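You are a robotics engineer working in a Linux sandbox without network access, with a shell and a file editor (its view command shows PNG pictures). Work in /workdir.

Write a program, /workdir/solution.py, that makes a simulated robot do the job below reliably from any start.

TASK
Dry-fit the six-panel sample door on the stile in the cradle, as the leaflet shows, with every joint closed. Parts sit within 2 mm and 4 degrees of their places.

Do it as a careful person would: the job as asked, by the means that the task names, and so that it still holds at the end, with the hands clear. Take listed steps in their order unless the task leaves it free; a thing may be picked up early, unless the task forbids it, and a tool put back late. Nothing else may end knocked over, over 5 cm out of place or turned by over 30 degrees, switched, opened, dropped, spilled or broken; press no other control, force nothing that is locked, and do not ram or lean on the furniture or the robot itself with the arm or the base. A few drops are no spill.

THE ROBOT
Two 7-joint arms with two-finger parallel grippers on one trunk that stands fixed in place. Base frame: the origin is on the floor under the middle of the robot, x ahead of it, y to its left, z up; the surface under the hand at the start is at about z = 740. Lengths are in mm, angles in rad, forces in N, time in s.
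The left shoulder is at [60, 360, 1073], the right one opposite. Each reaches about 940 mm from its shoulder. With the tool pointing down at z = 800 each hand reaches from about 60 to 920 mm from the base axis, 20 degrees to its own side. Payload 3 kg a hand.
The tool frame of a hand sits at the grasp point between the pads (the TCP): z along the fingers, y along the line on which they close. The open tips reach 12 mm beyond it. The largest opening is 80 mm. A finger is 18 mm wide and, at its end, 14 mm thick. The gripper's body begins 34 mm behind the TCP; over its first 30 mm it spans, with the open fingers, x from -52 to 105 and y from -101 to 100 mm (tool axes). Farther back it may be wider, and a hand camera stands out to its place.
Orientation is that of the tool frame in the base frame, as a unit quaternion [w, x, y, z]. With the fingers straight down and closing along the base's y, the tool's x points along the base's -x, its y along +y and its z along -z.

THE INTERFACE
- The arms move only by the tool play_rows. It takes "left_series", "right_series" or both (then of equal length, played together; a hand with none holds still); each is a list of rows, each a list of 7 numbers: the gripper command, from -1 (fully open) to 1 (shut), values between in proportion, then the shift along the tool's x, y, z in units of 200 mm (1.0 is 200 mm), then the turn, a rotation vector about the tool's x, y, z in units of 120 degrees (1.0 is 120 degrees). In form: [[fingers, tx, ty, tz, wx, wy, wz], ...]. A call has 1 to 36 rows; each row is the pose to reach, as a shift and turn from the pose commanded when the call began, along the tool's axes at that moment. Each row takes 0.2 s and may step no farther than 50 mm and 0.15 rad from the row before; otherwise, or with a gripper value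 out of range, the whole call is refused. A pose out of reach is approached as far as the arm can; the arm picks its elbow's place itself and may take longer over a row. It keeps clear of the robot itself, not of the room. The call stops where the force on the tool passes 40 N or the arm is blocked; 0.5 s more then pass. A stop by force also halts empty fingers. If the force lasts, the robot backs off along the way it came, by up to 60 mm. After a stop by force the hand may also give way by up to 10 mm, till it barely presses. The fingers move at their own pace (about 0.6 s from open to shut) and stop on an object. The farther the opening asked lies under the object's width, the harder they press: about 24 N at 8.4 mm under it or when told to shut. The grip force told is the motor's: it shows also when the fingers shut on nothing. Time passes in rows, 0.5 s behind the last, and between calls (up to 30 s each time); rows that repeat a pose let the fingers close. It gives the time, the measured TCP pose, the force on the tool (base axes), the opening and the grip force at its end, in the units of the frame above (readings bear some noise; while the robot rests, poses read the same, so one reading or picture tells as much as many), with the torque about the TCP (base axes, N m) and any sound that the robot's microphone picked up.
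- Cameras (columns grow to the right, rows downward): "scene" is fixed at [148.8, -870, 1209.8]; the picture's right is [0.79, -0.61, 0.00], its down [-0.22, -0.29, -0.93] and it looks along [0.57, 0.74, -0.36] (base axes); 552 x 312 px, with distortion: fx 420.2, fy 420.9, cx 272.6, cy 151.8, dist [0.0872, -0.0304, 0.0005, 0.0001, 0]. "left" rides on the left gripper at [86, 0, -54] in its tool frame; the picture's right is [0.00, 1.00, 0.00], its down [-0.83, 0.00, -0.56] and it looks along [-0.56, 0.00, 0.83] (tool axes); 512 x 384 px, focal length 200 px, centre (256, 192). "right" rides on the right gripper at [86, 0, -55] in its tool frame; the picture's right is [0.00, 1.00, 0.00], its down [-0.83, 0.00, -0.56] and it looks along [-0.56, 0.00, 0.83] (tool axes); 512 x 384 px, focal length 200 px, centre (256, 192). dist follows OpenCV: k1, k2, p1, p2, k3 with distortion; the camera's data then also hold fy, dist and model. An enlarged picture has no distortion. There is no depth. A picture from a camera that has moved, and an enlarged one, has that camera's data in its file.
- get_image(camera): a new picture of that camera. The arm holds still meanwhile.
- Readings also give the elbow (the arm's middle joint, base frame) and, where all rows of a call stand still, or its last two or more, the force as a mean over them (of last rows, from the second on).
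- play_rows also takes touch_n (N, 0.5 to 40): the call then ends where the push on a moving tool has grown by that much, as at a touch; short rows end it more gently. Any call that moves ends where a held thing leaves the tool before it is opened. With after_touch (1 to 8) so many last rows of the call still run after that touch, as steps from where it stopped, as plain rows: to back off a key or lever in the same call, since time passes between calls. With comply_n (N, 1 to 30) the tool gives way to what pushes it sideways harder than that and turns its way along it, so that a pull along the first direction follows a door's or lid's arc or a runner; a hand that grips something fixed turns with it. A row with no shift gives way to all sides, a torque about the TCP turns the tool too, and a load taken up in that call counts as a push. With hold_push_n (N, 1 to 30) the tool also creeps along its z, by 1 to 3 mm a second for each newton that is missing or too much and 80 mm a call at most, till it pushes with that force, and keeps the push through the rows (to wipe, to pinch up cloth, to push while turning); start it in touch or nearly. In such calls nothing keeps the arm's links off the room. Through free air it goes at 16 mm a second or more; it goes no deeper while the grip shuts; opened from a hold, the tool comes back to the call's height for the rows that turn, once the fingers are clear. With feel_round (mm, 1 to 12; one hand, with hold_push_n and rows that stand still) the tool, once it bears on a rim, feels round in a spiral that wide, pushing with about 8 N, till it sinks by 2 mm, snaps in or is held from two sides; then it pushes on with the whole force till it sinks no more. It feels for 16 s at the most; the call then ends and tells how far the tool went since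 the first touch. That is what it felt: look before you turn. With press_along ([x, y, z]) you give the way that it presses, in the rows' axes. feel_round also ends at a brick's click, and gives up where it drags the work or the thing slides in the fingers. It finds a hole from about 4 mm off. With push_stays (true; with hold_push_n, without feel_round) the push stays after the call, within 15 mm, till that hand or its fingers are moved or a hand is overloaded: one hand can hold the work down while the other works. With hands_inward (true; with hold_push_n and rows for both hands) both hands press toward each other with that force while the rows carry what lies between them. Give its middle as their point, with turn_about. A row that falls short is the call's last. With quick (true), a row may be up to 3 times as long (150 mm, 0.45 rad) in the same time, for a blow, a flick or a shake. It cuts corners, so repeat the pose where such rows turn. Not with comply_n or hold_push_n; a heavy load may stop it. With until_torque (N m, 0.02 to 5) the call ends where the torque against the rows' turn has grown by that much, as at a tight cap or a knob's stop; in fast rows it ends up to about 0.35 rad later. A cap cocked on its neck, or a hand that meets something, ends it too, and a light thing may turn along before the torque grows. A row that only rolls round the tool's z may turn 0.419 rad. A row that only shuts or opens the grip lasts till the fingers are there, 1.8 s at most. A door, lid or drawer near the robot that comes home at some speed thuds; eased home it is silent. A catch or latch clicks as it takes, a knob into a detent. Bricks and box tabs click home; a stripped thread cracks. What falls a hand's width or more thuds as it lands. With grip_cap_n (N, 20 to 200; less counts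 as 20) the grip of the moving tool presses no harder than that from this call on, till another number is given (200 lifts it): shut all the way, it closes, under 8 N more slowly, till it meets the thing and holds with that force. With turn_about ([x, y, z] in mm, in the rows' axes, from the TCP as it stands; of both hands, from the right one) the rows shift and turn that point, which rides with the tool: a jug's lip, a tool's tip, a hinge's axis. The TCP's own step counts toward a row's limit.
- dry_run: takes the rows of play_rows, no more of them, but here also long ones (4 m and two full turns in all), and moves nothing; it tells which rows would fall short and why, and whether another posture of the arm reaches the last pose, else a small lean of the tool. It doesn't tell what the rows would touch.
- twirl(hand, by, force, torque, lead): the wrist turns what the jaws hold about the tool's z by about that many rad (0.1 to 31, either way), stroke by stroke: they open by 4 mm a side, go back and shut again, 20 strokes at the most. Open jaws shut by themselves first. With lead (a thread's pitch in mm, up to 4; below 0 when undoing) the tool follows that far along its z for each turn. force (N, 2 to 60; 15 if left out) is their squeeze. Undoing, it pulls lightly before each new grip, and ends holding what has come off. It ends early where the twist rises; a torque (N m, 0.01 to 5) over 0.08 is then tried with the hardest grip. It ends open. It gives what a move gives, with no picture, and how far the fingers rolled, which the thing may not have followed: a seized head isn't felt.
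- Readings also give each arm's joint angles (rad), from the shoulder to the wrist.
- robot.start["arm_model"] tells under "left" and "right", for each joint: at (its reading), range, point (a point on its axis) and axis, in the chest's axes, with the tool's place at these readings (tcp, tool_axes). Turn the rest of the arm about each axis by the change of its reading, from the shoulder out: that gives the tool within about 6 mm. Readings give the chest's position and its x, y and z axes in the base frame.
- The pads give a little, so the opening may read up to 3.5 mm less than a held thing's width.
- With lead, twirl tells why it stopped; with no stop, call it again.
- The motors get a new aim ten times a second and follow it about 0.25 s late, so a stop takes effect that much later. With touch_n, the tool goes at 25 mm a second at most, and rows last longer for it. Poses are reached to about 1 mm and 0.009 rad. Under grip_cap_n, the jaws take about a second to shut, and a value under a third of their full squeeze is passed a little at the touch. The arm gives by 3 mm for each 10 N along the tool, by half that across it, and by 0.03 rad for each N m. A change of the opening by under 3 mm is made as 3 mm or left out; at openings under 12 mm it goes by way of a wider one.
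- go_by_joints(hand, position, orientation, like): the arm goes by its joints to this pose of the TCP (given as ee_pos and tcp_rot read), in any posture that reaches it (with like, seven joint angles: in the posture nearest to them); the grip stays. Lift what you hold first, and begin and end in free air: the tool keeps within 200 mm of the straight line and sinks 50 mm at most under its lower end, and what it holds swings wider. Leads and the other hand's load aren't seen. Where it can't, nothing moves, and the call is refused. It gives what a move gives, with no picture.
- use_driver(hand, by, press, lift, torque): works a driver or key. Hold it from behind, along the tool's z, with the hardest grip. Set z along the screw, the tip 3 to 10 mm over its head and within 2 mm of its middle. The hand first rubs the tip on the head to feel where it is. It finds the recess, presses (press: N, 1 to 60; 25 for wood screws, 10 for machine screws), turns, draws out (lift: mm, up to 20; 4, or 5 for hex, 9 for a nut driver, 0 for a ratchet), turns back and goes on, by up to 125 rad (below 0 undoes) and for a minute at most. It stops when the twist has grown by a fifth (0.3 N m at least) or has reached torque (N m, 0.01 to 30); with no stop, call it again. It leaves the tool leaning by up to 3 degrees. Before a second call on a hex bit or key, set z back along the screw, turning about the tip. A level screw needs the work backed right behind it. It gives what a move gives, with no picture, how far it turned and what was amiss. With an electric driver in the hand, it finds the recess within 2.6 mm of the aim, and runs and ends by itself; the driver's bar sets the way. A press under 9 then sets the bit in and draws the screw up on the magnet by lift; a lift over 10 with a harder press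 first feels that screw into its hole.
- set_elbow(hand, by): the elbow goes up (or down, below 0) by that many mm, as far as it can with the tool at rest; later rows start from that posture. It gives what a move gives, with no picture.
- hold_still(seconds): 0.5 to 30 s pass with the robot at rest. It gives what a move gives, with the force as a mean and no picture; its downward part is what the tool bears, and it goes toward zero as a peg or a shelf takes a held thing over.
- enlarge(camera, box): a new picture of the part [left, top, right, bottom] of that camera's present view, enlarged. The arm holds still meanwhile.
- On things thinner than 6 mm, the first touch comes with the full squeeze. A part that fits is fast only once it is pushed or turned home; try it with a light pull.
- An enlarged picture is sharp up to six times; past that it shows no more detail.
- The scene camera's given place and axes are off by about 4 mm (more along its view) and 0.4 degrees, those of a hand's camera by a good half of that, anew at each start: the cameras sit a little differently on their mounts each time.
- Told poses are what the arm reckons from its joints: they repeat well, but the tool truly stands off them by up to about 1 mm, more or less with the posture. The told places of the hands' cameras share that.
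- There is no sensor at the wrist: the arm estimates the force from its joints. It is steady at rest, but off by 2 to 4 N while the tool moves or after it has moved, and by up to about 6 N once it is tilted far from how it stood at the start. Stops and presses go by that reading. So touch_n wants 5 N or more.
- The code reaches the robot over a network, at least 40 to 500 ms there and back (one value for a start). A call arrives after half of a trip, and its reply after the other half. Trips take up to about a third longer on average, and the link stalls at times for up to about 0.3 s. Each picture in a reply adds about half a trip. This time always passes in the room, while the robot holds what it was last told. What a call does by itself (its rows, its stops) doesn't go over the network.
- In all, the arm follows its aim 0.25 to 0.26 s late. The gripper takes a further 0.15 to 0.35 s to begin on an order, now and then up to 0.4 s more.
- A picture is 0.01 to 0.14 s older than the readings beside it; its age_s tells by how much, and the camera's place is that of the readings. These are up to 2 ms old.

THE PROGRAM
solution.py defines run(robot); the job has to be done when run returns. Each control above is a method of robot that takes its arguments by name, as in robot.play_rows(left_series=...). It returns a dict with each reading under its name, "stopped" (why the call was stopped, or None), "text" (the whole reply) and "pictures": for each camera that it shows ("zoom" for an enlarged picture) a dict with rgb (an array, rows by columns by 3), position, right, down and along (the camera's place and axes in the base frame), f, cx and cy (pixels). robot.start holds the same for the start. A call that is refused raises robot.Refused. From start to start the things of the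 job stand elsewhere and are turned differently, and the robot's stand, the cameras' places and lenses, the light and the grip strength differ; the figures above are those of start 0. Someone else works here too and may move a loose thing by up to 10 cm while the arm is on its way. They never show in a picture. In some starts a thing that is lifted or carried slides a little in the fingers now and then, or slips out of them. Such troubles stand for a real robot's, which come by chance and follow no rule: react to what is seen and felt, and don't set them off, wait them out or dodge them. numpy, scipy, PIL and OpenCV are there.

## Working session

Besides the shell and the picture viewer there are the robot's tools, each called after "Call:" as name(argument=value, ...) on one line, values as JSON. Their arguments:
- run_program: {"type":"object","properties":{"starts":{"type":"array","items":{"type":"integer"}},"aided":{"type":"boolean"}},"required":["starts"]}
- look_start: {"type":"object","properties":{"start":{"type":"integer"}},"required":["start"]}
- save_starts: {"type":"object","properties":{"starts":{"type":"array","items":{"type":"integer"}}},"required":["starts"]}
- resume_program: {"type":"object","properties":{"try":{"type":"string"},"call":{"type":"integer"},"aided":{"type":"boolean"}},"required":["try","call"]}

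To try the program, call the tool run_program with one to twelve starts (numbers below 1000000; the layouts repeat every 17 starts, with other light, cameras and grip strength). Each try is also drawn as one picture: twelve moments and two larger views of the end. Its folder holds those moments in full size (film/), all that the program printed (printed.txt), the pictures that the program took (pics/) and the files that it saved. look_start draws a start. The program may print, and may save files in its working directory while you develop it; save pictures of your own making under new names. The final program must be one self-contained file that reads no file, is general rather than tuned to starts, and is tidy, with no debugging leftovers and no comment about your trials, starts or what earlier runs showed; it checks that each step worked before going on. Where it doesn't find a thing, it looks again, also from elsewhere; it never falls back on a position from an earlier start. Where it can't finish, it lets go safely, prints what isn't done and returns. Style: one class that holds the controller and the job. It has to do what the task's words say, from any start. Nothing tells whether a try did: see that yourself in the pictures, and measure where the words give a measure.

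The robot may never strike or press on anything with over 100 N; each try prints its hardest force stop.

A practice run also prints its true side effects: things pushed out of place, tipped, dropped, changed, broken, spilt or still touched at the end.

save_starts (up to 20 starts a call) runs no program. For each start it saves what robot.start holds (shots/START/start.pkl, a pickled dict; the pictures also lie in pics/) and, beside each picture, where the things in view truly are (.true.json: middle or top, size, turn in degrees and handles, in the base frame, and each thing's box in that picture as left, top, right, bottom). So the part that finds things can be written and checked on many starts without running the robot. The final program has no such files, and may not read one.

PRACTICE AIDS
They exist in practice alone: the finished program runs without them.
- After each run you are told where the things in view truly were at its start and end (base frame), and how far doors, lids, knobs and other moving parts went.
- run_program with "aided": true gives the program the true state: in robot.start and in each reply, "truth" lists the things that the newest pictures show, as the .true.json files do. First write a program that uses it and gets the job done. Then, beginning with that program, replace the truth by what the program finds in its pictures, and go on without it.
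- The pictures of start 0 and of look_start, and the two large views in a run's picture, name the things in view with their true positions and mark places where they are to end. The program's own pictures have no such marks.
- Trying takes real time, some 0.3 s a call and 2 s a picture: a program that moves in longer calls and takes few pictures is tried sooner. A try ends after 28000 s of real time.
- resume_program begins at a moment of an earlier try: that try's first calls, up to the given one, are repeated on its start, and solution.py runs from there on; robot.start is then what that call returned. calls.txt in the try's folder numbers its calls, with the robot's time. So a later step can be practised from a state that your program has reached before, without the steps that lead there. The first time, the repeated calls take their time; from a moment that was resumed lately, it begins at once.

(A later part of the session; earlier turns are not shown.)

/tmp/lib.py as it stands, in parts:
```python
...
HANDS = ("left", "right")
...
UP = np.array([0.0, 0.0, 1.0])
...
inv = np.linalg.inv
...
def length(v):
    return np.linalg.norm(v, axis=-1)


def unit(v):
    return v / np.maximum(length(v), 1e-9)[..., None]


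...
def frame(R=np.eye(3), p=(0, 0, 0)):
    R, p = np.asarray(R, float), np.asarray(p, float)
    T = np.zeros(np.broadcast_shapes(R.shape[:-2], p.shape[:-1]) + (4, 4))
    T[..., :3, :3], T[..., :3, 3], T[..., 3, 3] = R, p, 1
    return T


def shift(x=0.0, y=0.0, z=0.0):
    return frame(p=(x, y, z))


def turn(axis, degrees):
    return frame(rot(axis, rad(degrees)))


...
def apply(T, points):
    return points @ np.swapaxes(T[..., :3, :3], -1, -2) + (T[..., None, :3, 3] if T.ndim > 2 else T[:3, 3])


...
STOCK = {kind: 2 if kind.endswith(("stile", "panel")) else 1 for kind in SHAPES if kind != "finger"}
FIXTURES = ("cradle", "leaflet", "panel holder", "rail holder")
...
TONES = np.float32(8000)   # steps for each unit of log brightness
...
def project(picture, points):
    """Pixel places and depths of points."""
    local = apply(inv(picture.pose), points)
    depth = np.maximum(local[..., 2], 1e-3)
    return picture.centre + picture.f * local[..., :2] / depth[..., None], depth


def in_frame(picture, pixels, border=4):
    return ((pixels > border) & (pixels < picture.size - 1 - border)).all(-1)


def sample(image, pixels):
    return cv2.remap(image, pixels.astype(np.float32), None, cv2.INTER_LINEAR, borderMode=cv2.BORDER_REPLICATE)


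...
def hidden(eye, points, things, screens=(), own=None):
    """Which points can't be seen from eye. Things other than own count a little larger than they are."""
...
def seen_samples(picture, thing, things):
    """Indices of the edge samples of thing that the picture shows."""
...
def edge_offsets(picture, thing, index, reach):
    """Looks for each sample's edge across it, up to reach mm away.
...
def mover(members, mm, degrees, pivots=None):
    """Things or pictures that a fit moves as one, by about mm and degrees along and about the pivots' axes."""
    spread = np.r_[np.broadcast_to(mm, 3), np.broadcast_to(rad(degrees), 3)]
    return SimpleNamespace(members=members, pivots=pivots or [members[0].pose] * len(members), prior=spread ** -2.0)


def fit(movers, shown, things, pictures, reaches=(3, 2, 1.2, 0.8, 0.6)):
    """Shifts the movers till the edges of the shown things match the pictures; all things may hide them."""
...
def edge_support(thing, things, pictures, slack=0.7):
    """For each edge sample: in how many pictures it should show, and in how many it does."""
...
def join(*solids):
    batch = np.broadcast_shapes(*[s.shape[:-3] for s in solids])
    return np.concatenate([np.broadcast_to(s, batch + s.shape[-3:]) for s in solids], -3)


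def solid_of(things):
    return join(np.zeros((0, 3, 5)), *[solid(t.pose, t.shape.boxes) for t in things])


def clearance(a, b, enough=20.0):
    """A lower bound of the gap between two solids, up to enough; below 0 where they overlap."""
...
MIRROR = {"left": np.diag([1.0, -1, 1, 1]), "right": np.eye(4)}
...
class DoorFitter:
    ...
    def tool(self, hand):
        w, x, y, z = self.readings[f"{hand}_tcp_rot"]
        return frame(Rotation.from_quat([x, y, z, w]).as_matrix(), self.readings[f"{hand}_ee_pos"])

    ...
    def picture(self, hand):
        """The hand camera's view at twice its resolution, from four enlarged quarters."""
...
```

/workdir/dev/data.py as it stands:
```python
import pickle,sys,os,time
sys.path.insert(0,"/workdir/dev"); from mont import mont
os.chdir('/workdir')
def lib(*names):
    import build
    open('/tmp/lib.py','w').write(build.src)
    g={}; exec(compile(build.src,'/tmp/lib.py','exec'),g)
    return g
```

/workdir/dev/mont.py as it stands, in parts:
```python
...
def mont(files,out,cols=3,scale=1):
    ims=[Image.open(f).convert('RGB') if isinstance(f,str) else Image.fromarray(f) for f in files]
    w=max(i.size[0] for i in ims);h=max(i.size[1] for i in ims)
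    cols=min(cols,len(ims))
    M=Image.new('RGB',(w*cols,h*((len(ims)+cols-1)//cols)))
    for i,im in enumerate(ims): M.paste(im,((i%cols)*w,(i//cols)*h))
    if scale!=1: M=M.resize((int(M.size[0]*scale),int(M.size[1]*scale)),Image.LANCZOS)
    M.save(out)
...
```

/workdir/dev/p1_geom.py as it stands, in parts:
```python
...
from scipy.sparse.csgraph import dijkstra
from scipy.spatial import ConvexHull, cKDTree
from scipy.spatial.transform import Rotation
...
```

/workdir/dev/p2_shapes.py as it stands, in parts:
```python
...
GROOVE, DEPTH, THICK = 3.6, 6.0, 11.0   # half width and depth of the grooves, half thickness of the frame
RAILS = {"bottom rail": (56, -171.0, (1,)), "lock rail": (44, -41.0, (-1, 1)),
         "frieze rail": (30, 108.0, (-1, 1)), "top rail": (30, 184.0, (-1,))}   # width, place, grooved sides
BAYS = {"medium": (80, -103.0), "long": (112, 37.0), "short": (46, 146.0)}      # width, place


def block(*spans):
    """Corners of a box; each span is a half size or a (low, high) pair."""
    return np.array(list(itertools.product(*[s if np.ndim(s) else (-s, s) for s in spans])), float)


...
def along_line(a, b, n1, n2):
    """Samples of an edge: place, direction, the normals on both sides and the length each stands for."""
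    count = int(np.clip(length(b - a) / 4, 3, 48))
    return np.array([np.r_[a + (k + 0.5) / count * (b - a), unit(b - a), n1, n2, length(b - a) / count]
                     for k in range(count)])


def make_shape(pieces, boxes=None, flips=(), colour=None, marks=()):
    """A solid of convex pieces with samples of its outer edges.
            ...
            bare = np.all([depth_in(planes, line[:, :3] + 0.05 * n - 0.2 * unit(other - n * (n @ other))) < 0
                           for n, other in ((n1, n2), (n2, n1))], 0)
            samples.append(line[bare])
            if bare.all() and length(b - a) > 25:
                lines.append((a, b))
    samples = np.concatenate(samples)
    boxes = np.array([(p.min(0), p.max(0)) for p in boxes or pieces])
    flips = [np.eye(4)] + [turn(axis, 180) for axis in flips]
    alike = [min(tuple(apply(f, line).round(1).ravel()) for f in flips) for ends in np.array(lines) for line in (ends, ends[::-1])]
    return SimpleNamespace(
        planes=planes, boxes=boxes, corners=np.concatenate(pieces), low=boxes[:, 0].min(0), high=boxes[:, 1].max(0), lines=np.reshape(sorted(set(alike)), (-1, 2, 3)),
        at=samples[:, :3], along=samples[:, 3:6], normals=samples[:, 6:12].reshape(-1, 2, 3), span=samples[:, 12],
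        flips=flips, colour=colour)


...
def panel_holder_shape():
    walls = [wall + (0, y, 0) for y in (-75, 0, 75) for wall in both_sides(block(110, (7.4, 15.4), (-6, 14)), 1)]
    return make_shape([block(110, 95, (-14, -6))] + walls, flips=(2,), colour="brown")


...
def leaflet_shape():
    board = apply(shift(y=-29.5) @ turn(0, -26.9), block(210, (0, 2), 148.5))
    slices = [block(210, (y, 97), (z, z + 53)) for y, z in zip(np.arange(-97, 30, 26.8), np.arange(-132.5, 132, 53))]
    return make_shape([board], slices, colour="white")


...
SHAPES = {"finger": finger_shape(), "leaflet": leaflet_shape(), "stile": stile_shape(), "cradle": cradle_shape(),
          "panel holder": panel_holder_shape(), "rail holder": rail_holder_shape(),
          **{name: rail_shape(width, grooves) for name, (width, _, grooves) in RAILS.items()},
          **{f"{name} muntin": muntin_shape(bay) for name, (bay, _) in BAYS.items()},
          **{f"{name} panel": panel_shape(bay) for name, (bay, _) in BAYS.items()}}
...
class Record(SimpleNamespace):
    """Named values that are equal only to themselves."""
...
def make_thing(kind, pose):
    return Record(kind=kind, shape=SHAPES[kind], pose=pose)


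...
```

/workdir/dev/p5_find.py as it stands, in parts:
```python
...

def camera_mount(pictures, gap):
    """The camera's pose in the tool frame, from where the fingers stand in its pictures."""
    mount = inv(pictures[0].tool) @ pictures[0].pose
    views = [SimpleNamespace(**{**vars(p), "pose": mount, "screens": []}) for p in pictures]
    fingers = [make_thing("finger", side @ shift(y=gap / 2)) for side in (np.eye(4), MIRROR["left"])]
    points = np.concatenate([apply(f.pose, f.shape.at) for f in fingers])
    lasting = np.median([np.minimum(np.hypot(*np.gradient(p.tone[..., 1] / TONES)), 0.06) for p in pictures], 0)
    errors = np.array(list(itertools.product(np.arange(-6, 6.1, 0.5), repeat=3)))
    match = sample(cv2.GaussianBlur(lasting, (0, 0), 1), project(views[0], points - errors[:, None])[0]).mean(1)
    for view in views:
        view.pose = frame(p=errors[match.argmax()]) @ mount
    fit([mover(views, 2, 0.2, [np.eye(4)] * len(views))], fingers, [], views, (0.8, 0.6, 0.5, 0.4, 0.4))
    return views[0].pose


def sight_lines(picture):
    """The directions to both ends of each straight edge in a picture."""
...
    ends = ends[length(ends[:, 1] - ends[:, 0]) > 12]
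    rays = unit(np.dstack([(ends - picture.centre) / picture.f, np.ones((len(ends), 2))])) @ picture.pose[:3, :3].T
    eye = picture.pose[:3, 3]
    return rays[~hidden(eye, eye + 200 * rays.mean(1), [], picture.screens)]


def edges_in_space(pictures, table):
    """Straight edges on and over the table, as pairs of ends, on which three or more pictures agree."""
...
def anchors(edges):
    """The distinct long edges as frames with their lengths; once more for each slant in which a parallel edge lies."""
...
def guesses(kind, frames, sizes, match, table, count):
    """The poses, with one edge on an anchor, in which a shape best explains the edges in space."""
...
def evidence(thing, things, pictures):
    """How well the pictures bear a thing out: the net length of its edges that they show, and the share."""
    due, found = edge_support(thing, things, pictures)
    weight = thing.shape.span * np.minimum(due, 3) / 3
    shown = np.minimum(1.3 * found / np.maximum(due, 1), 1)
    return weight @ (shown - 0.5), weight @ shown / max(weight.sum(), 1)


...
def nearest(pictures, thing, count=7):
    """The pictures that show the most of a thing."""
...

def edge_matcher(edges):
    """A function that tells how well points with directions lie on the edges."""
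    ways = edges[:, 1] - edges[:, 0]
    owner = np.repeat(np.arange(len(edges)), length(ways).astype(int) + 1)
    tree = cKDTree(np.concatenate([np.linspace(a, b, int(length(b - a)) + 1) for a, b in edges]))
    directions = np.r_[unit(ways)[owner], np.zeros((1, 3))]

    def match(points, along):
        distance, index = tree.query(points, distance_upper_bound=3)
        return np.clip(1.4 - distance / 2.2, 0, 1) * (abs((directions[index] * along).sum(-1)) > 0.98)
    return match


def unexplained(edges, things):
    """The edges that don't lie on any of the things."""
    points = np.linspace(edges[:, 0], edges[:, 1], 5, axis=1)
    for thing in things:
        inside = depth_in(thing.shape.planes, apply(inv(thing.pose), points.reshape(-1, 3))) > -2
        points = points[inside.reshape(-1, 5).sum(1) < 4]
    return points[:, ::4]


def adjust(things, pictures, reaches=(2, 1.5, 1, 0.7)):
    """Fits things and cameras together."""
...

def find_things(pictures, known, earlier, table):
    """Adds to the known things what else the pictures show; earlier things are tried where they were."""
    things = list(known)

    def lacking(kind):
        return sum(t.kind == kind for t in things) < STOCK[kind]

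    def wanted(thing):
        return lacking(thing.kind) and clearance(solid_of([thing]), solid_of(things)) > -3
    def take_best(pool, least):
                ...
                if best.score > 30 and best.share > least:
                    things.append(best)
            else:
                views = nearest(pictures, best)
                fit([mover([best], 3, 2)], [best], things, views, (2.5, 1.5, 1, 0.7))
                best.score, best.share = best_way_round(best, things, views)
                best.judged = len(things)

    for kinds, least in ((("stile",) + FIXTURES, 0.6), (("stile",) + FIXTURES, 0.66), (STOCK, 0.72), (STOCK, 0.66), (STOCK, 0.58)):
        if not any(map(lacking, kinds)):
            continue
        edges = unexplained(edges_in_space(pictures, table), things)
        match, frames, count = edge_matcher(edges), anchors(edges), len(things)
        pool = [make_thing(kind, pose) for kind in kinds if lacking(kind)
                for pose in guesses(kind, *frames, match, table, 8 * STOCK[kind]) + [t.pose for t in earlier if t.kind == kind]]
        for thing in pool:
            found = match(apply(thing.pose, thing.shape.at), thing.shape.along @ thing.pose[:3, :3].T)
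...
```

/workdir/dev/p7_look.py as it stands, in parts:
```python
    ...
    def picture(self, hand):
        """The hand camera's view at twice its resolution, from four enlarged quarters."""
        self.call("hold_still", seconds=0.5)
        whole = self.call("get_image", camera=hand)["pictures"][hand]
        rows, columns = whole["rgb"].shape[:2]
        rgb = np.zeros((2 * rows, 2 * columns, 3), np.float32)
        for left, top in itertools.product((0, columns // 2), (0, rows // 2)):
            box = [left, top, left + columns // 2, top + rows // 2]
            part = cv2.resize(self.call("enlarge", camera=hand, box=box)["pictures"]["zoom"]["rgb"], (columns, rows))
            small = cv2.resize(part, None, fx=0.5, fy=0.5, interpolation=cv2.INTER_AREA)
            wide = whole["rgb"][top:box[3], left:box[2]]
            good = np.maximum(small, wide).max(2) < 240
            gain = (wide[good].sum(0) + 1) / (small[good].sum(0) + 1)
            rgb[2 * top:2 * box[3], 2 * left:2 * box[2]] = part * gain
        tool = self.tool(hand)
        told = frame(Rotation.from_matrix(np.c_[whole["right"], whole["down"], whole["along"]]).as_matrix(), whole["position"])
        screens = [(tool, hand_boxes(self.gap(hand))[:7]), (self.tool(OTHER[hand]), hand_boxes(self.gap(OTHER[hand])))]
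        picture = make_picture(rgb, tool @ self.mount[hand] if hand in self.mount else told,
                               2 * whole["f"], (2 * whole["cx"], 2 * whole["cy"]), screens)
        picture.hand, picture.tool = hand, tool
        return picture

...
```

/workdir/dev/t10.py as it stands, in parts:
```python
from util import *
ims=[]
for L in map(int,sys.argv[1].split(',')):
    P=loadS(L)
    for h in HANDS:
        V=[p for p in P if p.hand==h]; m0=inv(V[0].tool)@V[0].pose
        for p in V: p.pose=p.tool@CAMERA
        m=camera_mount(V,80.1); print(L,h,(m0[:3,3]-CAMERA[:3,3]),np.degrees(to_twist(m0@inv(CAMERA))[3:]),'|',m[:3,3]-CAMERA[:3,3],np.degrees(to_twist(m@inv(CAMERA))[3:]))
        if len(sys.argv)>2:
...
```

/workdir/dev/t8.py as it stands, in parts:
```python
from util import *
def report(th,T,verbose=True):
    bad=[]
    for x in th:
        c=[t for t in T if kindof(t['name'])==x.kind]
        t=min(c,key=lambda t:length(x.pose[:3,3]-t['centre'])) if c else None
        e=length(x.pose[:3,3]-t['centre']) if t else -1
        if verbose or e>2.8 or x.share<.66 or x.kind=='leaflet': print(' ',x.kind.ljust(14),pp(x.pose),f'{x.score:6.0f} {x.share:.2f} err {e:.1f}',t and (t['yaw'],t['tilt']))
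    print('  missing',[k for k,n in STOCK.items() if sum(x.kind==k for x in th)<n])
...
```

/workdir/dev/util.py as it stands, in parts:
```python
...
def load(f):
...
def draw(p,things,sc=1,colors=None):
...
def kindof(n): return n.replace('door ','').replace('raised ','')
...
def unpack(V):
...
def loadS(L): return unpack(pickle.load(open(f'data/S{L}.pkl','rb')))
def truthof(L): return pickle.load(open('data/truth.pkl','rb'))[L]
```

View /workdir/pics/a.png

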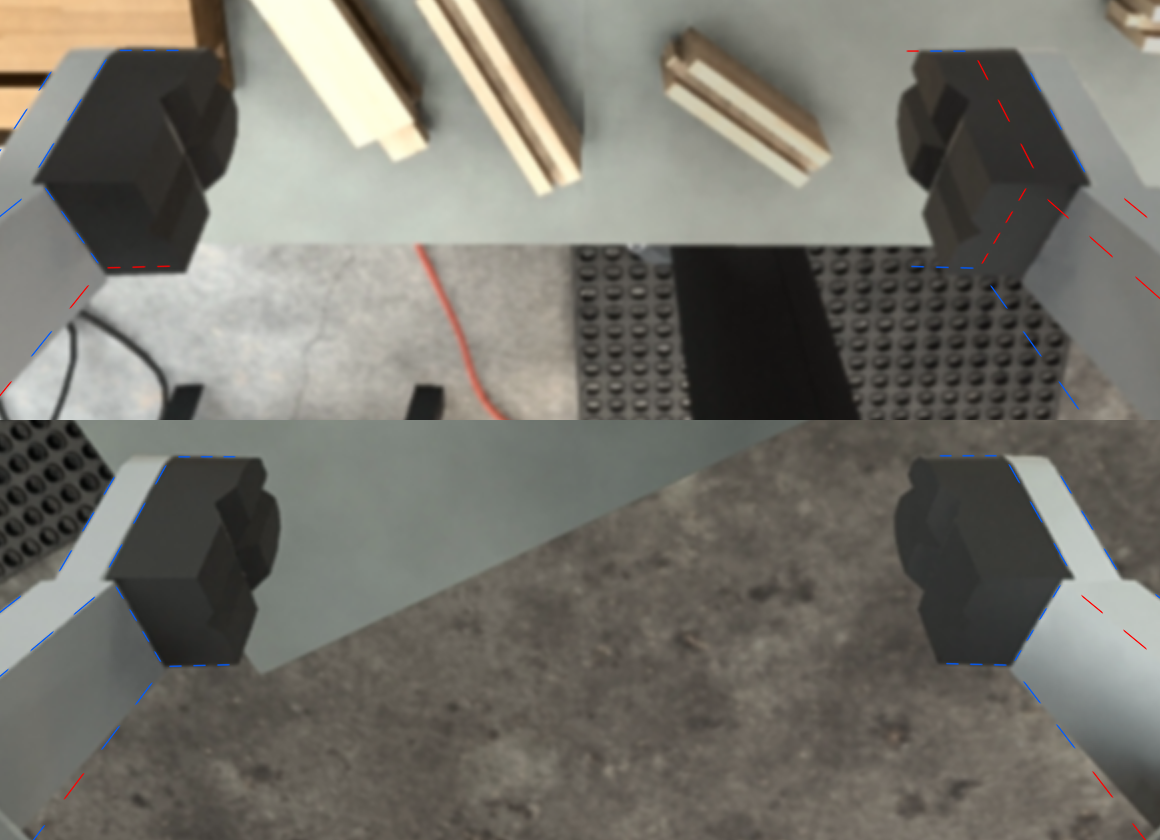

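```bash
cd /workdir/dev; python3 - <<'E'
s=open('p5_find.py').read()
i=s.index('def camera_mount'); j=s.index('def sight_lines')
s=s[:i]+'''def camera_mount(pictures, gap):
    """The camera's pose in the tool frame, from where the fingers stand in its pictures."""
    mount = inv(pictures[0].tool) @ pictures[0].pose
    views = [Record(**{**vars(p), "pose": mount, "screens": []}) for p in pictures]
    fingers = [make_thing("finger", side @ shift(y=gap / 2)) for side in (np.eye(4), MIRROR["left"])]
    lasting = cv2.GaussianBlur(np.median([p.tone[..., 1] for p in pictures], 0).astype(np.float32) / TONES, (0, 0), 1)
    errors = np.array(list(itertools.product(np.arange(-7, 7.1, 0.5), repeat=3)))
    match = -0.005 * (errors ** 2).sum(1)
    for finger in fingers:
        ends = [apply(finger.pose, finger.shape.at + k * finger.shape.along) for k in (0, 1)]
        across = 1.5 * unit(project(views[0], ends[1])[0] - project(views[0], ends[0])[0])[:, ::-1] * (1, -1)
        spots = project(views[0], ends[0] - errors[:, None])[0]
        match += np.log(np.minimum(abs(sample(lasting, spots + across) - sample(lasting, spots - across)), 0.4).mean(1))
    tried = []
    for _ in range(4):
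        error = errors[match.argmax()]
        match[length(errors - error) < 2] = -np.inf
        for view in views:
            view.pose = frame(p=error) @ mount
        fit([mover(views, 2, 0.2, [np.eye(4)] * len(views))], fingers, [], views, (0.8, 0.6, 0.5, 0.4, 0.4))
        tried.append((sum(edge_support(f, [], views, 0.3)[1].sum() for f in fingers), views[0].pose))
    return max(tried, key=lambda t: t[0])[1]


'''+s[j:]
open('p5_find.py','w').write(s)
s=open('p2_shapes.py').read()
s=s.replace("shift(y=-29.5) @ turn(0, -26.9), block(210, (0, 2), 148.5)","shift(y=-22.8, z=-3.8) @ turn(0, -29.8), block(210, (0, 2), 148.5)")
open('p2_shapes.py','w').write(s)
E
python3 t10.py 1,2,3,4,5,7,8,10,12 | cut -d'|' -f2 | tr '\n' ' '; python3 - <<'E'
import sys; sys.path.insert(0,'/workdir/dev')
from util import *
for L in (1,):
    P=loadS(L); W=pickle.load(open(f'data/W{L}.pkl','rb')); th=[make_thing(k,T) for k,T in W]
    mont([draw(P[i],th)[:600] for i in (3,4,7,8)],'pics/a.png',2,.8)
E
```

```text
 [-0.04  0.77 -1.43] [-0.01  0.17  0.1 ]  [-0.43 -1.99 -3.27] [-0.01  0.15  0.03]  [-0.62  1.53 -0.34] [0.03 0.1  0.05]  [-2.56 -1.05  3.82] [-0.17  0.11  0.08]  [-3.47  3.19  7.37] [ 0.06 -0.09 -0.07]  [-0.74 -0.57  2.59] [-0.08  0.18 -0.02]  [ 0.63  0.45 -2.38] [0.03 0.1  0.07]  [-2.1  -1.26 -1.71] [-0.06  0.2  -0.01]  [-1.25  0.44 -0.92] [-0.23  0.07  0.09]  [ 0.38 -1.1  -2.01] [-0.14  0.03  0.04]  [ 0.51  0.31 -0.06] [-0.27  0.06  0.07]  [ 0.27 -2.22 -0.49] [ 0.    0.15 -0.02]  [-3.86  0.72  1.59] [0.07 0.11 0.01]  [-4.01 -0.54  1.06] [-0.07  0.16  0.01]  [-0.81 -2.04  0.25] [0.03 0.05 0.05]  [-0.84 -2.04 -0.37] [ 0.01  0.29 -0.05]  [-0.14 -0.79  0.83] [0.01 0.04 0.06]  [-0.41 -1.61 -3.6 ] [-0.06 -0.01  0.02] 
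```

View /workdir/pics/a.png

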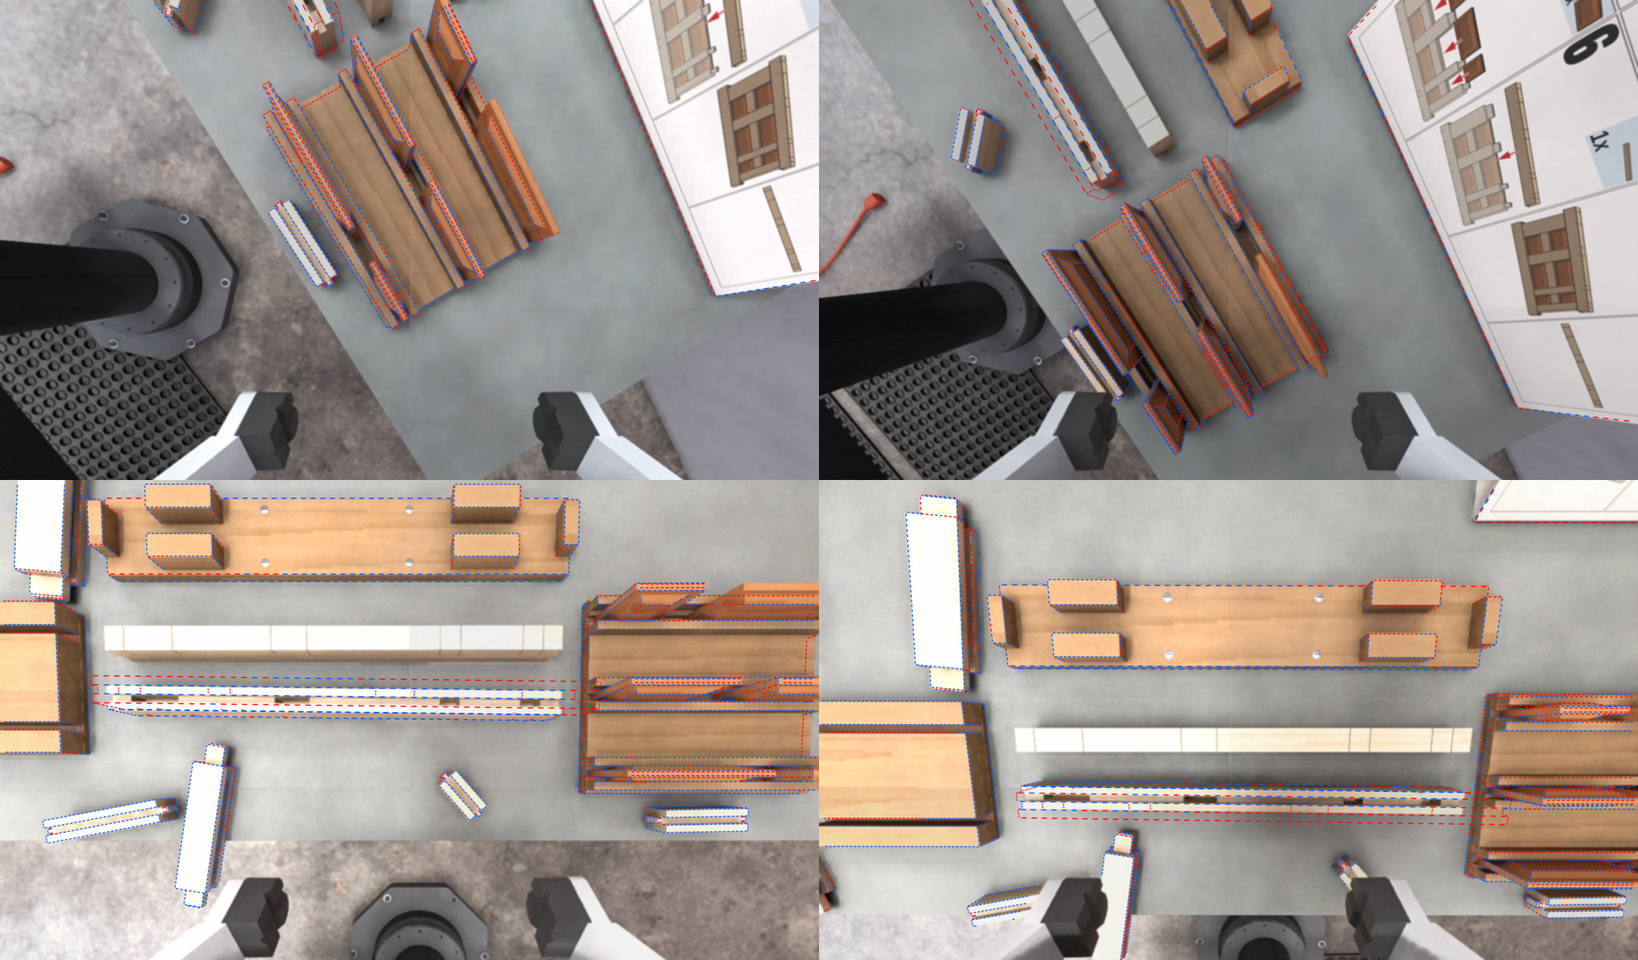

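```bash
cd /workdir/dev; python3 - <<'E'
s=open('p5_find.py').read()
s=s.replace('''    grey = np.clip((picture.tone[..., 0] / TONES - 3.9) * 140, 0, 255).astype(np.uint8)
    ends = cv2.createLineSegmentDetector(scale=1.0).detect(grey)[0].reshape(-1, 2, 2)
''','''    greys = [np.clip((picture.tone @ mix / TONES - 3.9) * 140, 0, 255).astype(np.uint8) for mix in np.float32([(1, 0, 0), (-0.5, 1, 0.5)])]
    ends = np.concatenate([cv2.createLineSegmentDetector(scale=1.0).detect(grey)[0] for grey in greys]).reshape(-1, 2, 2)
''')
i=s.index('    for kinds, least in ((')
s=s[:i]+'''    def search(edges, kinds, least):
        """Tells whether more was found among the edges that are left."""
        edges, count = unexplained(edges, things), len(things)
        match, frames = edge_matcher(edges), anchors(edges)
        pool = [make_thing(kind, pose) for kind in kinds if lacking(kind)
                for pose in guesses(kind, *frames, match, table, 8 * STOCK[kind]) + [t.pose for t in earlier if t.kind == kind]]
        for thing in pool:
            found = match(apply(thing.pose, thing.shape.at), thing.shape.along @ thing.pose[:3, :3].T)
            thing.score, thing.judged = found @ thing.shape.span, None
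        take_best(pool, least)
        return len(things) > count

    if not known:
        search(edges_in_space(pictures, table), ("stile",) + FIXTURES, 0.6)
        adjust(things, pictures)
        things = [t for t in things if evidence(t, things, nearest(pictures, t))[1] > 0.76]
    edges = edges_in_space(pictures, table)
    for least in (0.76, 0.68, 0.6):
        while any(map(lacking, STOCK)) and search(edges, STOCK, least):
            pass
    adjust(things, pictures)
    return things
'''
open('p5_find.py','w').write(s)
E
python3 - <<'E'
from util import *
for L in (0,1,2,3,4,5,7,8,10,12,13,15):
    V=pickle.load(open(f'data/S{L}.pkl','rb')); P=unpack(V)
    for h in HANDS:
        W=[p for p in P if p.hand==h]
        m=camera_mount(W,80.1)
        for v,p in zip(V,P):
            if p.hand==h: v['pose']=p.tool@m
    pickle.dump(V,open(f'data/S{L}.pkl','wb'))
E
export OMP_NUM_THREADS=1; (python3 t8.py 0,1,2,3,4,5 > /tmp/a.txt 2>&1 & python3 t8.py 7,8,10,12,13,15 > /tmp/b.txt 2>&1; wait); cat /tmp/a.txt /tmp/b.txt | grep -v leaflet.*0.[89]
```

```text
0 64.0425820350647
  top rail        634.69  212.95  749.76  117.53   -0.63  -90.11    306 0.80 err 200.8 (116.0, 90)
  frieze rail     742.73   43.50  753.93    9.47   89.45  -90.31    101 0.64 err 200.9 (-63.0, 90)
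  missing ['leaflet']
1 45.8012056350708
  missing ['long panel']
2 68.13541102409363
  missing ['short panel']
3 70.60447359085083
  stile           819.94  103.65  767.37  -90.02   -0.00    0.60    653 0.84 err 3.7 (-90.0, 0)
  frieze rail     837.04  548.33  750.29 -171.54    0.46  -90.04    337 0.82 err 294.1 (-62.0, 90)
  top rail        658.02  314.41  750.32  117.81   -0.88  -90.04    380 0.89 err 295.1 (8.0, 90)
  missing []
4 102.35073232650757
  missing []
5 59.836556911468506
  leaflet        1096.77 -243.48  877.78  -97.42    0.06   -0.30    191 1.00 err -1.0 None
  missing []
7 108.88241648674011
  missing []
8 56.73628830909729
  top rail        547.72  293.59  750.01 -140.71   -0.49  -90.03    334 0.85 err 310.9 (-32.0, 90)
  frieze rail     586.81  602.02  750.04  -31.87    1.07  -89.91    231 0.74 err 310.5 (39.0, 90)
  missing []
10 40.92048263549805
  top rail        859.74  512.11  749.93   35.23   -1.39  -90.03    347 0.83 err 339.8 (-84.0, 90)
  frieze rail     565.25  342.56  750.16   96.45   -0.84  -89.89    333 0.76 err 340.5 (-145.0, 90)
  missing []
12 56.449203968048096
  missing []
13 64.61744117736816
  missing []
15 59.268534898757935
  missing ['short panel']
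```

```bash
cd /workdir/dev; cat > t11.py <<'E'
from util import *
def groove_sign(rail,side,things,pictures):
    half=rail.shape.high[0]*side
    lips=make_shape([block(1,1,1)],marks=[((half,y,-58),(half,y,58),(side,0,0)) for y in (-GROOVE,GROOVE)])
    probe=Record(shape=lips,pose=rail.pose); tot=0; W=0
    for p in pictures:
        i=seen_samples(p,probe,[t for t in things if t is not rail])
        if len(i)<5: continue
        o,s,sc,pull=edge_offsets(p,probe,i,.7)
        w=np.clip(abs(pull@rail.pose[:3,1])*2*GROOVE/2-1,0,2)
        tot+=w@(np.clip(s/.02-.4,0,1)*(abs(o)<1.2)); W+=w.sum()
    return tot/max(W,1),W/58
for L in map(int,sys.argv[1].split(',')):
    P=loadS(L); th=[make_thing(k,T) for k,T in pickle.load(open(f'data/W{L}.pkl','rb'))]; adjust(th,P); T=truthof(L); o=[]
    for x in th:
        if x.kind.endswith('rail'):
            t=min(T,key=lambda t:length(x.pose[:3,3]-t['centre']))
            o.append(t['name'][:4]+' '+' '.join('%.2f/%.1f'%groove_sign(x,s,th,P) for s in (-1,1)))
    print(L,' | '.join(sorted(o)))
E
python3 - <<'E'
s=open('p2_shapes.py').read()
s=s.replace("for line in (ends, ends[::-1])]","for line in (ends, ends[::-1])]")
open('p2_shapes.py','w').write(s)
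E
export OMP_NUM_THREADS=1; (python3 t11.py 0,1,2,3,4,5 > /tmp/a.txt 2>&1 & python3 t11.py 7,8,10,12,13,15 > /tmp/b.txt 2>&1; wait); cat /tmp/a.txt /tmp/b.txt
```

```text
0 bott 0.00/0.0 0.87/9.3 | frie 0.77/5.0 0.64/1.9 | lock 0.90/15.4 0.00/0.0 | top  0.08/16.4 0.00/0.0
1 bott 0.00/0.0 1.00/8.0 | frie 1.00/4.6 0.79/2.6 | lock 0.77/4.4 0.76/5.0 | top  0.94/6.9 0.00/0.0
2 bott 0.26/4.8 0.99/2.9 | frie 0.52/6.7 0.00/0.0 | lock 0.10/0.1 0.64/5.9 | top  0.31/0.3 0.20/8.9
3 bott 0.19/5.1 0.00/0.0 | frie 0.99/7.9 0.68/1.9 | lock 0.72/5.6 0.98/5.0 | top  0.00/0.0 0.51/3.7
4 bott 0.23/4.6 0.00/0.0 | frie 0.77/3.0 0.00/0.0 | lock 0.87/2.1 0.58/4.7 | top  0.89/1.8 0.29/7.8
5 bott 0.47/2.1 0.00/0.0 | frie 0.52/2.6 0.94/2.8 | lock 0.64/3.8 0.19/0.6 | top  0.72/4.8 0.12/1.2
7 bott 0.33/2.1 0.57/4.4 | frie 0.00/0.0 0.79/5.4 | lock 0.08/0.3 0.72/2.0 | top  0.63/1.1 0.30/5.1
8 bott 0.36/5.7 0.44/0.3 | frie 0.73/4.6 0.97/2.3 | lock 0.92/5.1 0.40/3.0 | top  0.00/0.0 0.34/7.4
10 bott 0.38/4.7 0.00/0.0 | frie 0.80/6.2 0.21/0.3 | lock 0.00/0.0 0.68/4.9 | top  0.31/7.8 0.99/3.0
12 bott 0.41/4.2 0.75/3.4 | frie 0.00/0.0 0.92/3.9 | lock 0.92/0.1 0.58/2.7 | top  0.74/12.0 0.00/0.0
13 bott 0.00/0.0 0.92/5.3 | frie 0.87/4.2 0.98/1.4 | lock 0.40/0.2 0.73/4.1 | top  0.95/5.4 0.17/7.1
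15 bott 0.14/2.4 1.00/4.7 | frie 0.00/0.0 0.95/4.3 | lock 0.96/3.7 0.37/0.5 | top  0.00/0.0 0.15/9.9
```

```bash
cd /workdir/dev; python3 - <<'E'
s=open('p5_find.py').read()
i=s.index('def find_things')
s=s[:i]+'''def slot_guesses(kind, holder, things, pictures):
    """The places along each slot of the holder where the pictures show most of a panel's upper outline."""
    shape, out = SHAPES[kind], []
    half, top = shape.high[0], shape.high[2]
    outline = np.r_[along_line(np.array([-half, 0, top]), np.array([half, 0, top]), UP, UP)[:, :6],
                    *[along_line(np.array([x, 0, -8]), np.array([x, 0, top]), UP, UP)[:, :6] for x in (-half, half) * 3]]
    places = np.arange(half - 120, 120 - half, 1.5)
    slid = (outline + places[:, None, None] * np.eye(6)[0]).reshape(-1, 6)
    for y in SLOTS:
        probe = Record(pose=holder.pose @ shift(0, y, top - 6), shape=Record(at=slid[:, :3], along=slid[:, 3:]))
        score = 0
        for picture in nearest(pictures, holder):
            points = apply(probe.pose, probe.shape.at)
            seen = in_frame(picture, project(picture, points)[0]) & ~hidden(picture.pose[:3, 3], points, things, picture.screens)
            score += seen * (np.clip(edge_offsets(picture, probe, np.arange(len(slid)), 1)[1] / 0.03, 0, 1) - 0.3)
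        score = score.reshape(len(places), -1).sum(1)
        for _ in range(2):
            out.append(probe.pose @ shift(places[score.argmax()]))
            score[abs(places - places[score.argmax()]) < 10] = -np.inf
    return out


def find_things(pictures, known, earlier, table):
    """Adds to the known things what else the pictures show; earlier things are tried where they were."""
    things, tried, doubtful = list(known), [], []

    def lacking(kind):
        return sum(t.kind == kind for t in things) < STOCK[kind]

    def wanted(thing):
        return lacking(thing.kind) and clearance(solid_of([thing]), solid_of(things)) > -3

    def search(edges, kinds, least):
        """Takes in what is borne out by at least that share among the edges that are left."""
        edges = unexplained(edges, things)
        match, frames, pool = edge_matcher(edges), anchors(edges), []
        for kind in filter(lacking, kinds):
            poses = [t.pose for t in earlier if t.kind == kind] + guesses(kind, *frames, match, table, 8 * STOCK[kind])
            for holder in (t for t in things if t.kind == "panel holder" and kind.endswith("panel")):
                poses += slot_guesses(kind, holder, things, pictures)
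            for pose in poses:
                if not any(k == kind and abs(pose - T).max() < 0.5 for k, T in tried):
                    thing = make_thing(kind, pose)
                    thing.score = match(apply(pose, thing.shape.at), thing.shape.along @ pose[:3, :3].T) @ thing.shape.span
                    thing.judged = None
                    pool.append(thing)
        while pool := [t for t in pool if wanted(t)]:
            best = max(pool, key=lambda t: t.score)
            if best.judged == len(things):
                pool.remove(best)
                (things if best.score > 30 and best.share > least else doubtful).append(best)
            else:
                tried.append((best.kind, best.pose))
                judge(best, best.judged is None)

    def judge(thing, fresh=False):
        views = nearest(pictures, thing)
        if fresh:
            fit([mover([thing], 3, 2)], [thing], things, views, (4, 2, 1) if thing.kind == "stile" else (2.5, 1.5, 0.8))
        thing.score, thing.share = (best_way_round if fresh else evidence)(thing, things, views)
        thing.judged = len(things)

    if not known:
        search(edges_in_space(pictures, table), ("stile",) + FIXTURES, 0.6)
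        adjust(things, pictures)
        things, tried, doubtful = [t for t in things if evidence(t, things, nearest(pictures, t))[1] > 0.76], [], []
    edges = edges_in_space(pictures, table)
    while any(map(lacking, STOCK)):
        count = len(things)
        search(edges, STOCK, 0.76)
        if len(things) == count:
            doubtful = [t for t in doubtful if t.share > 0.55 and wanted(t)]
            for thing in doubtful:
                judge(thing)
            for thing in sorted(doubtful, key=lambda t: -t.score):
                if thing.score > 30 and thing.share > (0.6 if len(things) == count else 0.68) and wanted(thing):
                    things.append(thing)
            if len(things) == count:
                break
    adjust(things, pictures)
    return things
'''
open('p5_find.py','w').write(s)
s=open('p2_shapes.py').read()
s=s.replace("for y in (-75, 0, 75) for wall","for y in SLOTS for wall").replace('''   # width, place

''','''   # width, place
SLOTS = (-75, 0, 75)   # of the panel holder

''',1)
open('p2_shapes.py','w').write(s)
s=open('t8.py').read()
s=s.replace("if kindof(t['name'])==x.kind]","if kindof(t['name']).replace('top','frieze')==x.kind.replace('top','frieze')]").replace("or e>2.8 or x.share<.66 or x.kind=='leaflet'","or (e>2.8 and x.kind!='leaflet') or x.share<.66")
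open('t8.py','w').write(s)
E
export OMP_NUM_THREADS=1; (python3 t8.py 0,1,2,3,4,5 > /tmp/a.txt 2>&1 & python3 t8.py 7,8,10,12,13,15 > /tmp/b.txt 2>&1; wait); cat /tmp/a.txt /tmp/b.txt
```

```text
0 52.53848218917847
  frieze rail     742.72   43.47  753.91    6.39   89.50  -93.37    103 0.64 err 1.2 (116.0, 90)
  missing ['leaflet']
1 42.77709770202637
  missing []
2 56.950384855270386
  missing []
3 57.513428688049316
  missing []
4 71.4540388584137
  short panel     795.11 -211.20  780.80 -128.14    0.22   -0.07     82 0.64 err 2.0 (-128.0, 0)
  missing ['panel holder', 'frieze rail', 'top rail', 'short muntin', 'medium panel', 'long panel']
5 42.6378812789917
  missing []
7 82.14555430412292
  missing []
8 55.59024119377136
  missing []
10 43.01348900794983
  missing []
12 55.15796422958374
  missing []
13 51.93125939369202
  missing []
15 43.917503118515015
  missing []
```

```bash
cd /workdir/dev; export OMP_NUM_THREADS=1; python3 -m cProfile -s cumtime t8.py 4 v 2>&1 | grep -v -E "^$" | head -42 | cut -c1-130; python3 - <<'E'
from util import *
for L in (4,):
    P=loadS(L); W=pickle.load(open(f'data/W{L}.pkl','rb')); th=[make_thing(k,T) for k,T in W]
    mont([draw(P[i],th)[:600] for i in (4,5,8,13)],'pics/a.png',2,.7)
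E
```

```text
4 77.53973078727722
  rail holder     680.44  494.39  752.49   89.93   -0.10   -0.16    860 0.96 err 1.7 (-90.0, 0)
  stile           820.24  149.31  767.18  -90.05   -0.05    0.64    588 0.84 err 1.1 (-90.0, 0)
  cradle          819.71  149.26  767.24  -90.04   -0.02    1.11    436 0.91 err -1.0 None
  leaflet        1009.26 -143.27  877.10  -95.44    0.08    0.43    188 0.85 err 4.2 (-95.0, 0)
  stile           755.13  149.72  754.83  -93.02   -0.03 -179.60    722 0.88 err 1.2 (-93.0, 180)
  bottom rail     716.40  625.57  750.04   86.98   -1.02  -90.05    325 0.81 err 1.1 (87.0, 90)
  long muntin     656.28   80.56  751.83  -51.08   -0.18   -0.12    321 0.90 err 1.3 (129.0, 0)
  medium muntin   632.38  218.30  751.71 -106.30   -0.13    0.85    199 0.84 err 1.5 (-106.0, 0)
  lock rail       902.94  433.03  750.13   69.25    0.11  -90.19    335 0.76 err 1.3 (-111.0, 90)
  short panel     584.81 -236.39  779.63 -128.11    0.30    0.11    153 0.73 err 1.2 (-128.0, 0)
  long panel      721.35 -305.51  779.92   51.87   -0.36   -0.12    259 0.68 err 1.1 (-128.0, 0)
  medium panel    652.69 -270.52  779.01   51.91   -0.32   -0.05    141 0.70 err 1.6 (-128.0, 0)
  short panel     795.11 -211.20  780.80 -128.14    0.22   -0.07     82 0.64 err 2.0 (-128.0, 0)
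  missing ['panel holder', 'frieze rail', 'top rail', 'short muntin', 'medium panel', 'long panel']
         20261405 function calls (20245949 primitive calls) in 78.689 seconds
   Ordered by: cumulative time
   ncalls  tottime  percall  cumtime  percall filename:lineno(function)
    426/1    0.003    0.000   78.690   78.690 {built-in method builtins.exec}
        1    0.000    0.000   78.690   78.690 t8.py:1(<module>)
        1    0.001    0.001   77.540   77.540 lib.py:691(find_things)
        7    0.022    0.003   65.802    9.400 lib.py:701(search)
       52    2.077    0.040   45.966    0.884 lib.py:579(guesses)
      341   40.086    0.118   41.237    0.121 lib.py:645(match)
        2    3.895    1.947   10.674    5.337 lib.py:517(edges_in_space)
   869283    9.944    0.000    9.944    0.000 {method 'reduce' of 'numpy.ufunc' objects}
      348    0.004    0.000    9.586    0.028 lib.py:724(judge)
    26430    0.073    0.000    7.448    0.000 lib.py:698(wanted)
     5360    0.209    0.000    5.927    0.001 lib.py:291(seen_samples)
      468    0.008    0.000    5.196    0.011 lib.py:606(evidence)
     5194    0.376    0.000    5.190    0.001 lib.py:270(hidden)
      468    0.058    0.000    5.187    0.011 lib.py:369(edge_support)
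      222    0.268    0.001    5.046    0.023 lib.py:337(fit)
    52770    0.116    0.000    4.452    0.000 lib.py:398(solid_of)
     8572    1.032    0.000    3.481    0.000 lib.py:303(edge_offsets)
      220    0.005    0.000    3.435    0.016 lib.py:614(best_way_round)
    44527    1.126    0.000    3.417    0.000 lib.py:262(through_box)
   160819    0.060    0.000    3.090    0.000 {method 'sum' of 'numpy.ndarray' objects}
   160819    0.036    0.000    3.030    0.000 _methods.py:49(_sum)
    26385    1.703    0.000    2.863    0.000 lib.py:402(clearance)
   174234    0.593    0.000    2.822    0.000 lib.py:385(solid)
       32    0.066    0.002    2.771    0.087 lib.py:507(sight_lines)
```

View /workdir/pics/a.png

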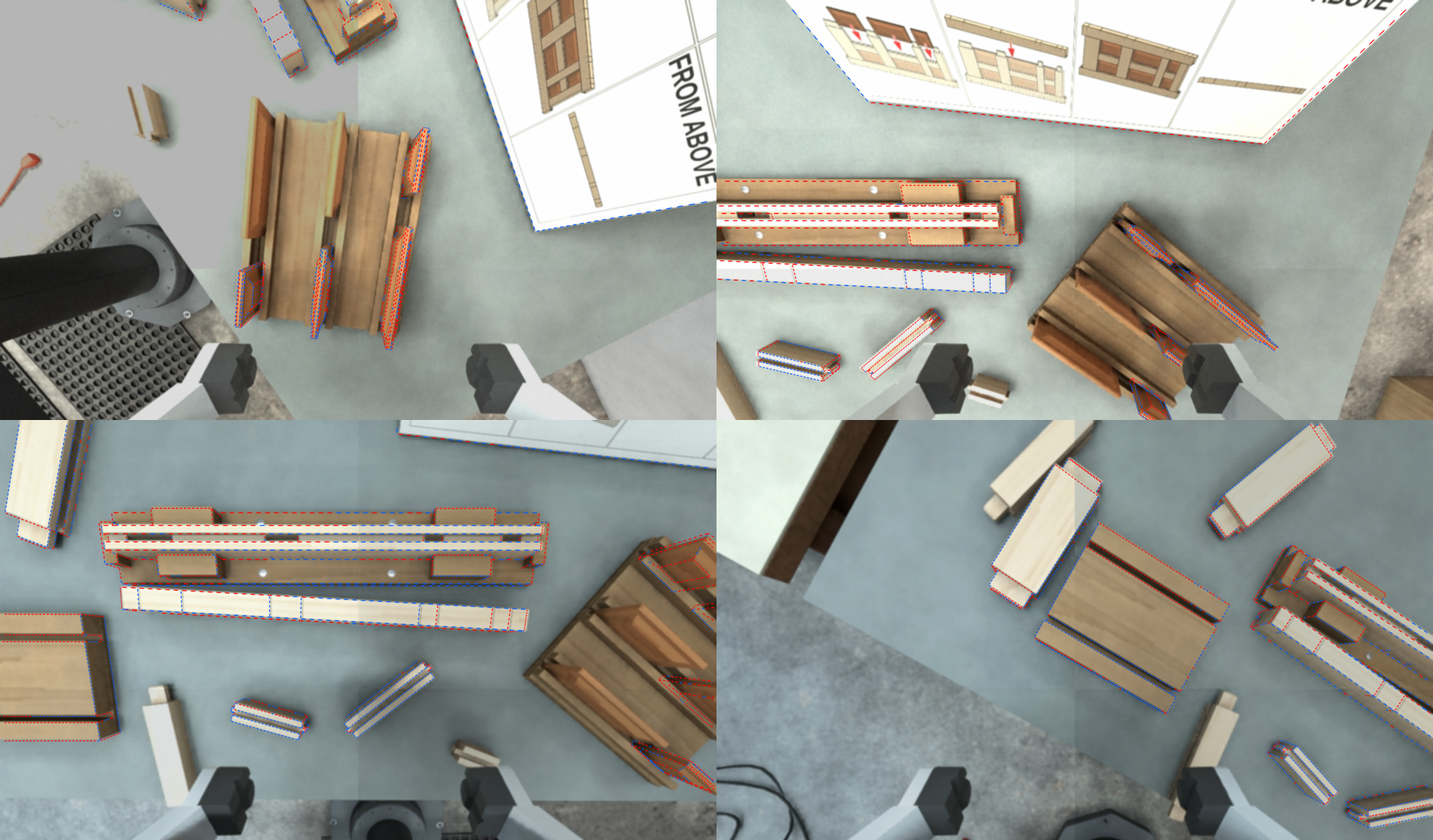

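```bash
cd /workdir/dev; python3 - <<'E'
s=open('p5_find.py').read()
i=s.index('def edge_matcher'); j=s.index('def unexplained')
s=s[:i]+'''def edge_matcher(edges):
    """A function that tells how well points with directions lie on the edges."""
    def cell(points):
        return ((points / 2).astype(np.int32) * np.int32([1, 701, 701 * 997])).sum(-1) % len(owners)

    ways = edges[:, 1] - edges[:, 0]
    counts, directions = length(ways).astype(int) + 1, unit(ways)
    on_edges = np.concatenate([np.linspace(a, b, n) for (a, b), n in zip(edges, counts)])
    owners = np.full(16_777_213, -1, np.int16)
    for offset in sorted(itertools.product((-2, 0, 2), repeat=3), key=length, reverse=True):
        owners[cell(on_edges + offset)] = np.repeat(np.arange(len(edges)), counts)

    def match(points, along):
        owner = owners[cell(points)]
        near, out = owner >= 0, np.zeros(owner.shape)
        way = directions[owner[near]]
        distance = length(np.cross(points[near] - edges[owner[near], 0], way))
        out[near] = np.clip(1.4 - distance / 2.2, 0, 1) * (abs((way * along[near]).sum(-1)) > 0.98)
        return out
    return match


'''+s[j:]
s=s.replace('''        while pool := [t for t in pool if wanted(t)]:
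            best = max(pool, key=lambda t: t.score)
            if best.judged == len(things):
                pool.remove(best)
                (things if best.score > 30 and best.share > least else doubtful).append(best)
''','''        while pool:
            best = max(pool, key=lambda t: t.score)
            if not wanted(best):
                pool.remove(best)
            elif best.judged == len(things):
                pool.remove(best)
                sure = best.share > least or best.kind in FIXTURES and best.score > 200
                (things if best.score > 30 and sure else doubtful).append(best)
''')
s=s.replace("if evidence(t, things, nearest(pictures, t))[1] > 0.76]","if np.greater(evidence(t, things, nearest(pictures, t)), (500, 0.76)).any()]")
open('p5_find.py','w').write(s)
s=open('p7_look.py').read()
s=s.replace('''            rgb[2 * top:2 * box[3], 2 * left:2 * box[2]] = part * gain
''','''            coarse = cv2.resize(wide, (columns, rows), interpolation=cv2.INTER_CUBIC)
            rgb[2 * top:2 * box[3], 2 * left:2 * box[2]] = np.where(part < 248, part * gain, np.maximum(part * gain, coarse))
''')
open('p7_look.py','w').write(s)
s=open('p1_geom.py').read()
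s=s.replace("ConvexHull, cKDTree","ConvexHull")
open('p1_geom.py','w').write(s)
E
export OMP_NUM_THREADS=1; (python3 t8.py 0,1,2,3,4,5 > /tmp/a.txt 2>&1 & python3 t8.py 7,8,10,12,13,15 > /tmp/b.txt 2>&1; wait); cat /tmp/a.txt /tmp/b.txt
```

```text
0 31.05126190185547
  frieze rail     742.71   43.49  753.93    9.52   89.51  -90.25    107 0.64 err 1.2 (116.0, 90)
  missing ['leaflet']
1 28.00302028656006
  missing []
2 28.186179637908936
  missing []
3 28.477137088775635
  missing []
4 34.08196711540222
  missing ['panel holder', 'frieze rail', 'top rail', 'short muntin', 'medium panel', 'long panel', 'short panel']
5 23.404717922210693
  missing []
7 34.61302828788757
  missing []
8 32.28753352165222
  frieze rail     819.75  208.28  768.32 -178.45   89.47   91.54    164 0.70 err 285.5 (39.0, 90)
  missing ['stile', 'top rail', 'medium muntin', 'short muntin']
10 26.118038415908813
  missing []
12 29.77175545692444
  missing []
13 26.740076303482056
  missing []
15 28.895252227783203
  panel holder    728.67 -332.47  752.42   81.14    0.14    0.01    411 0.74 err 3.9 (-99.0, 0)
  missing []
```

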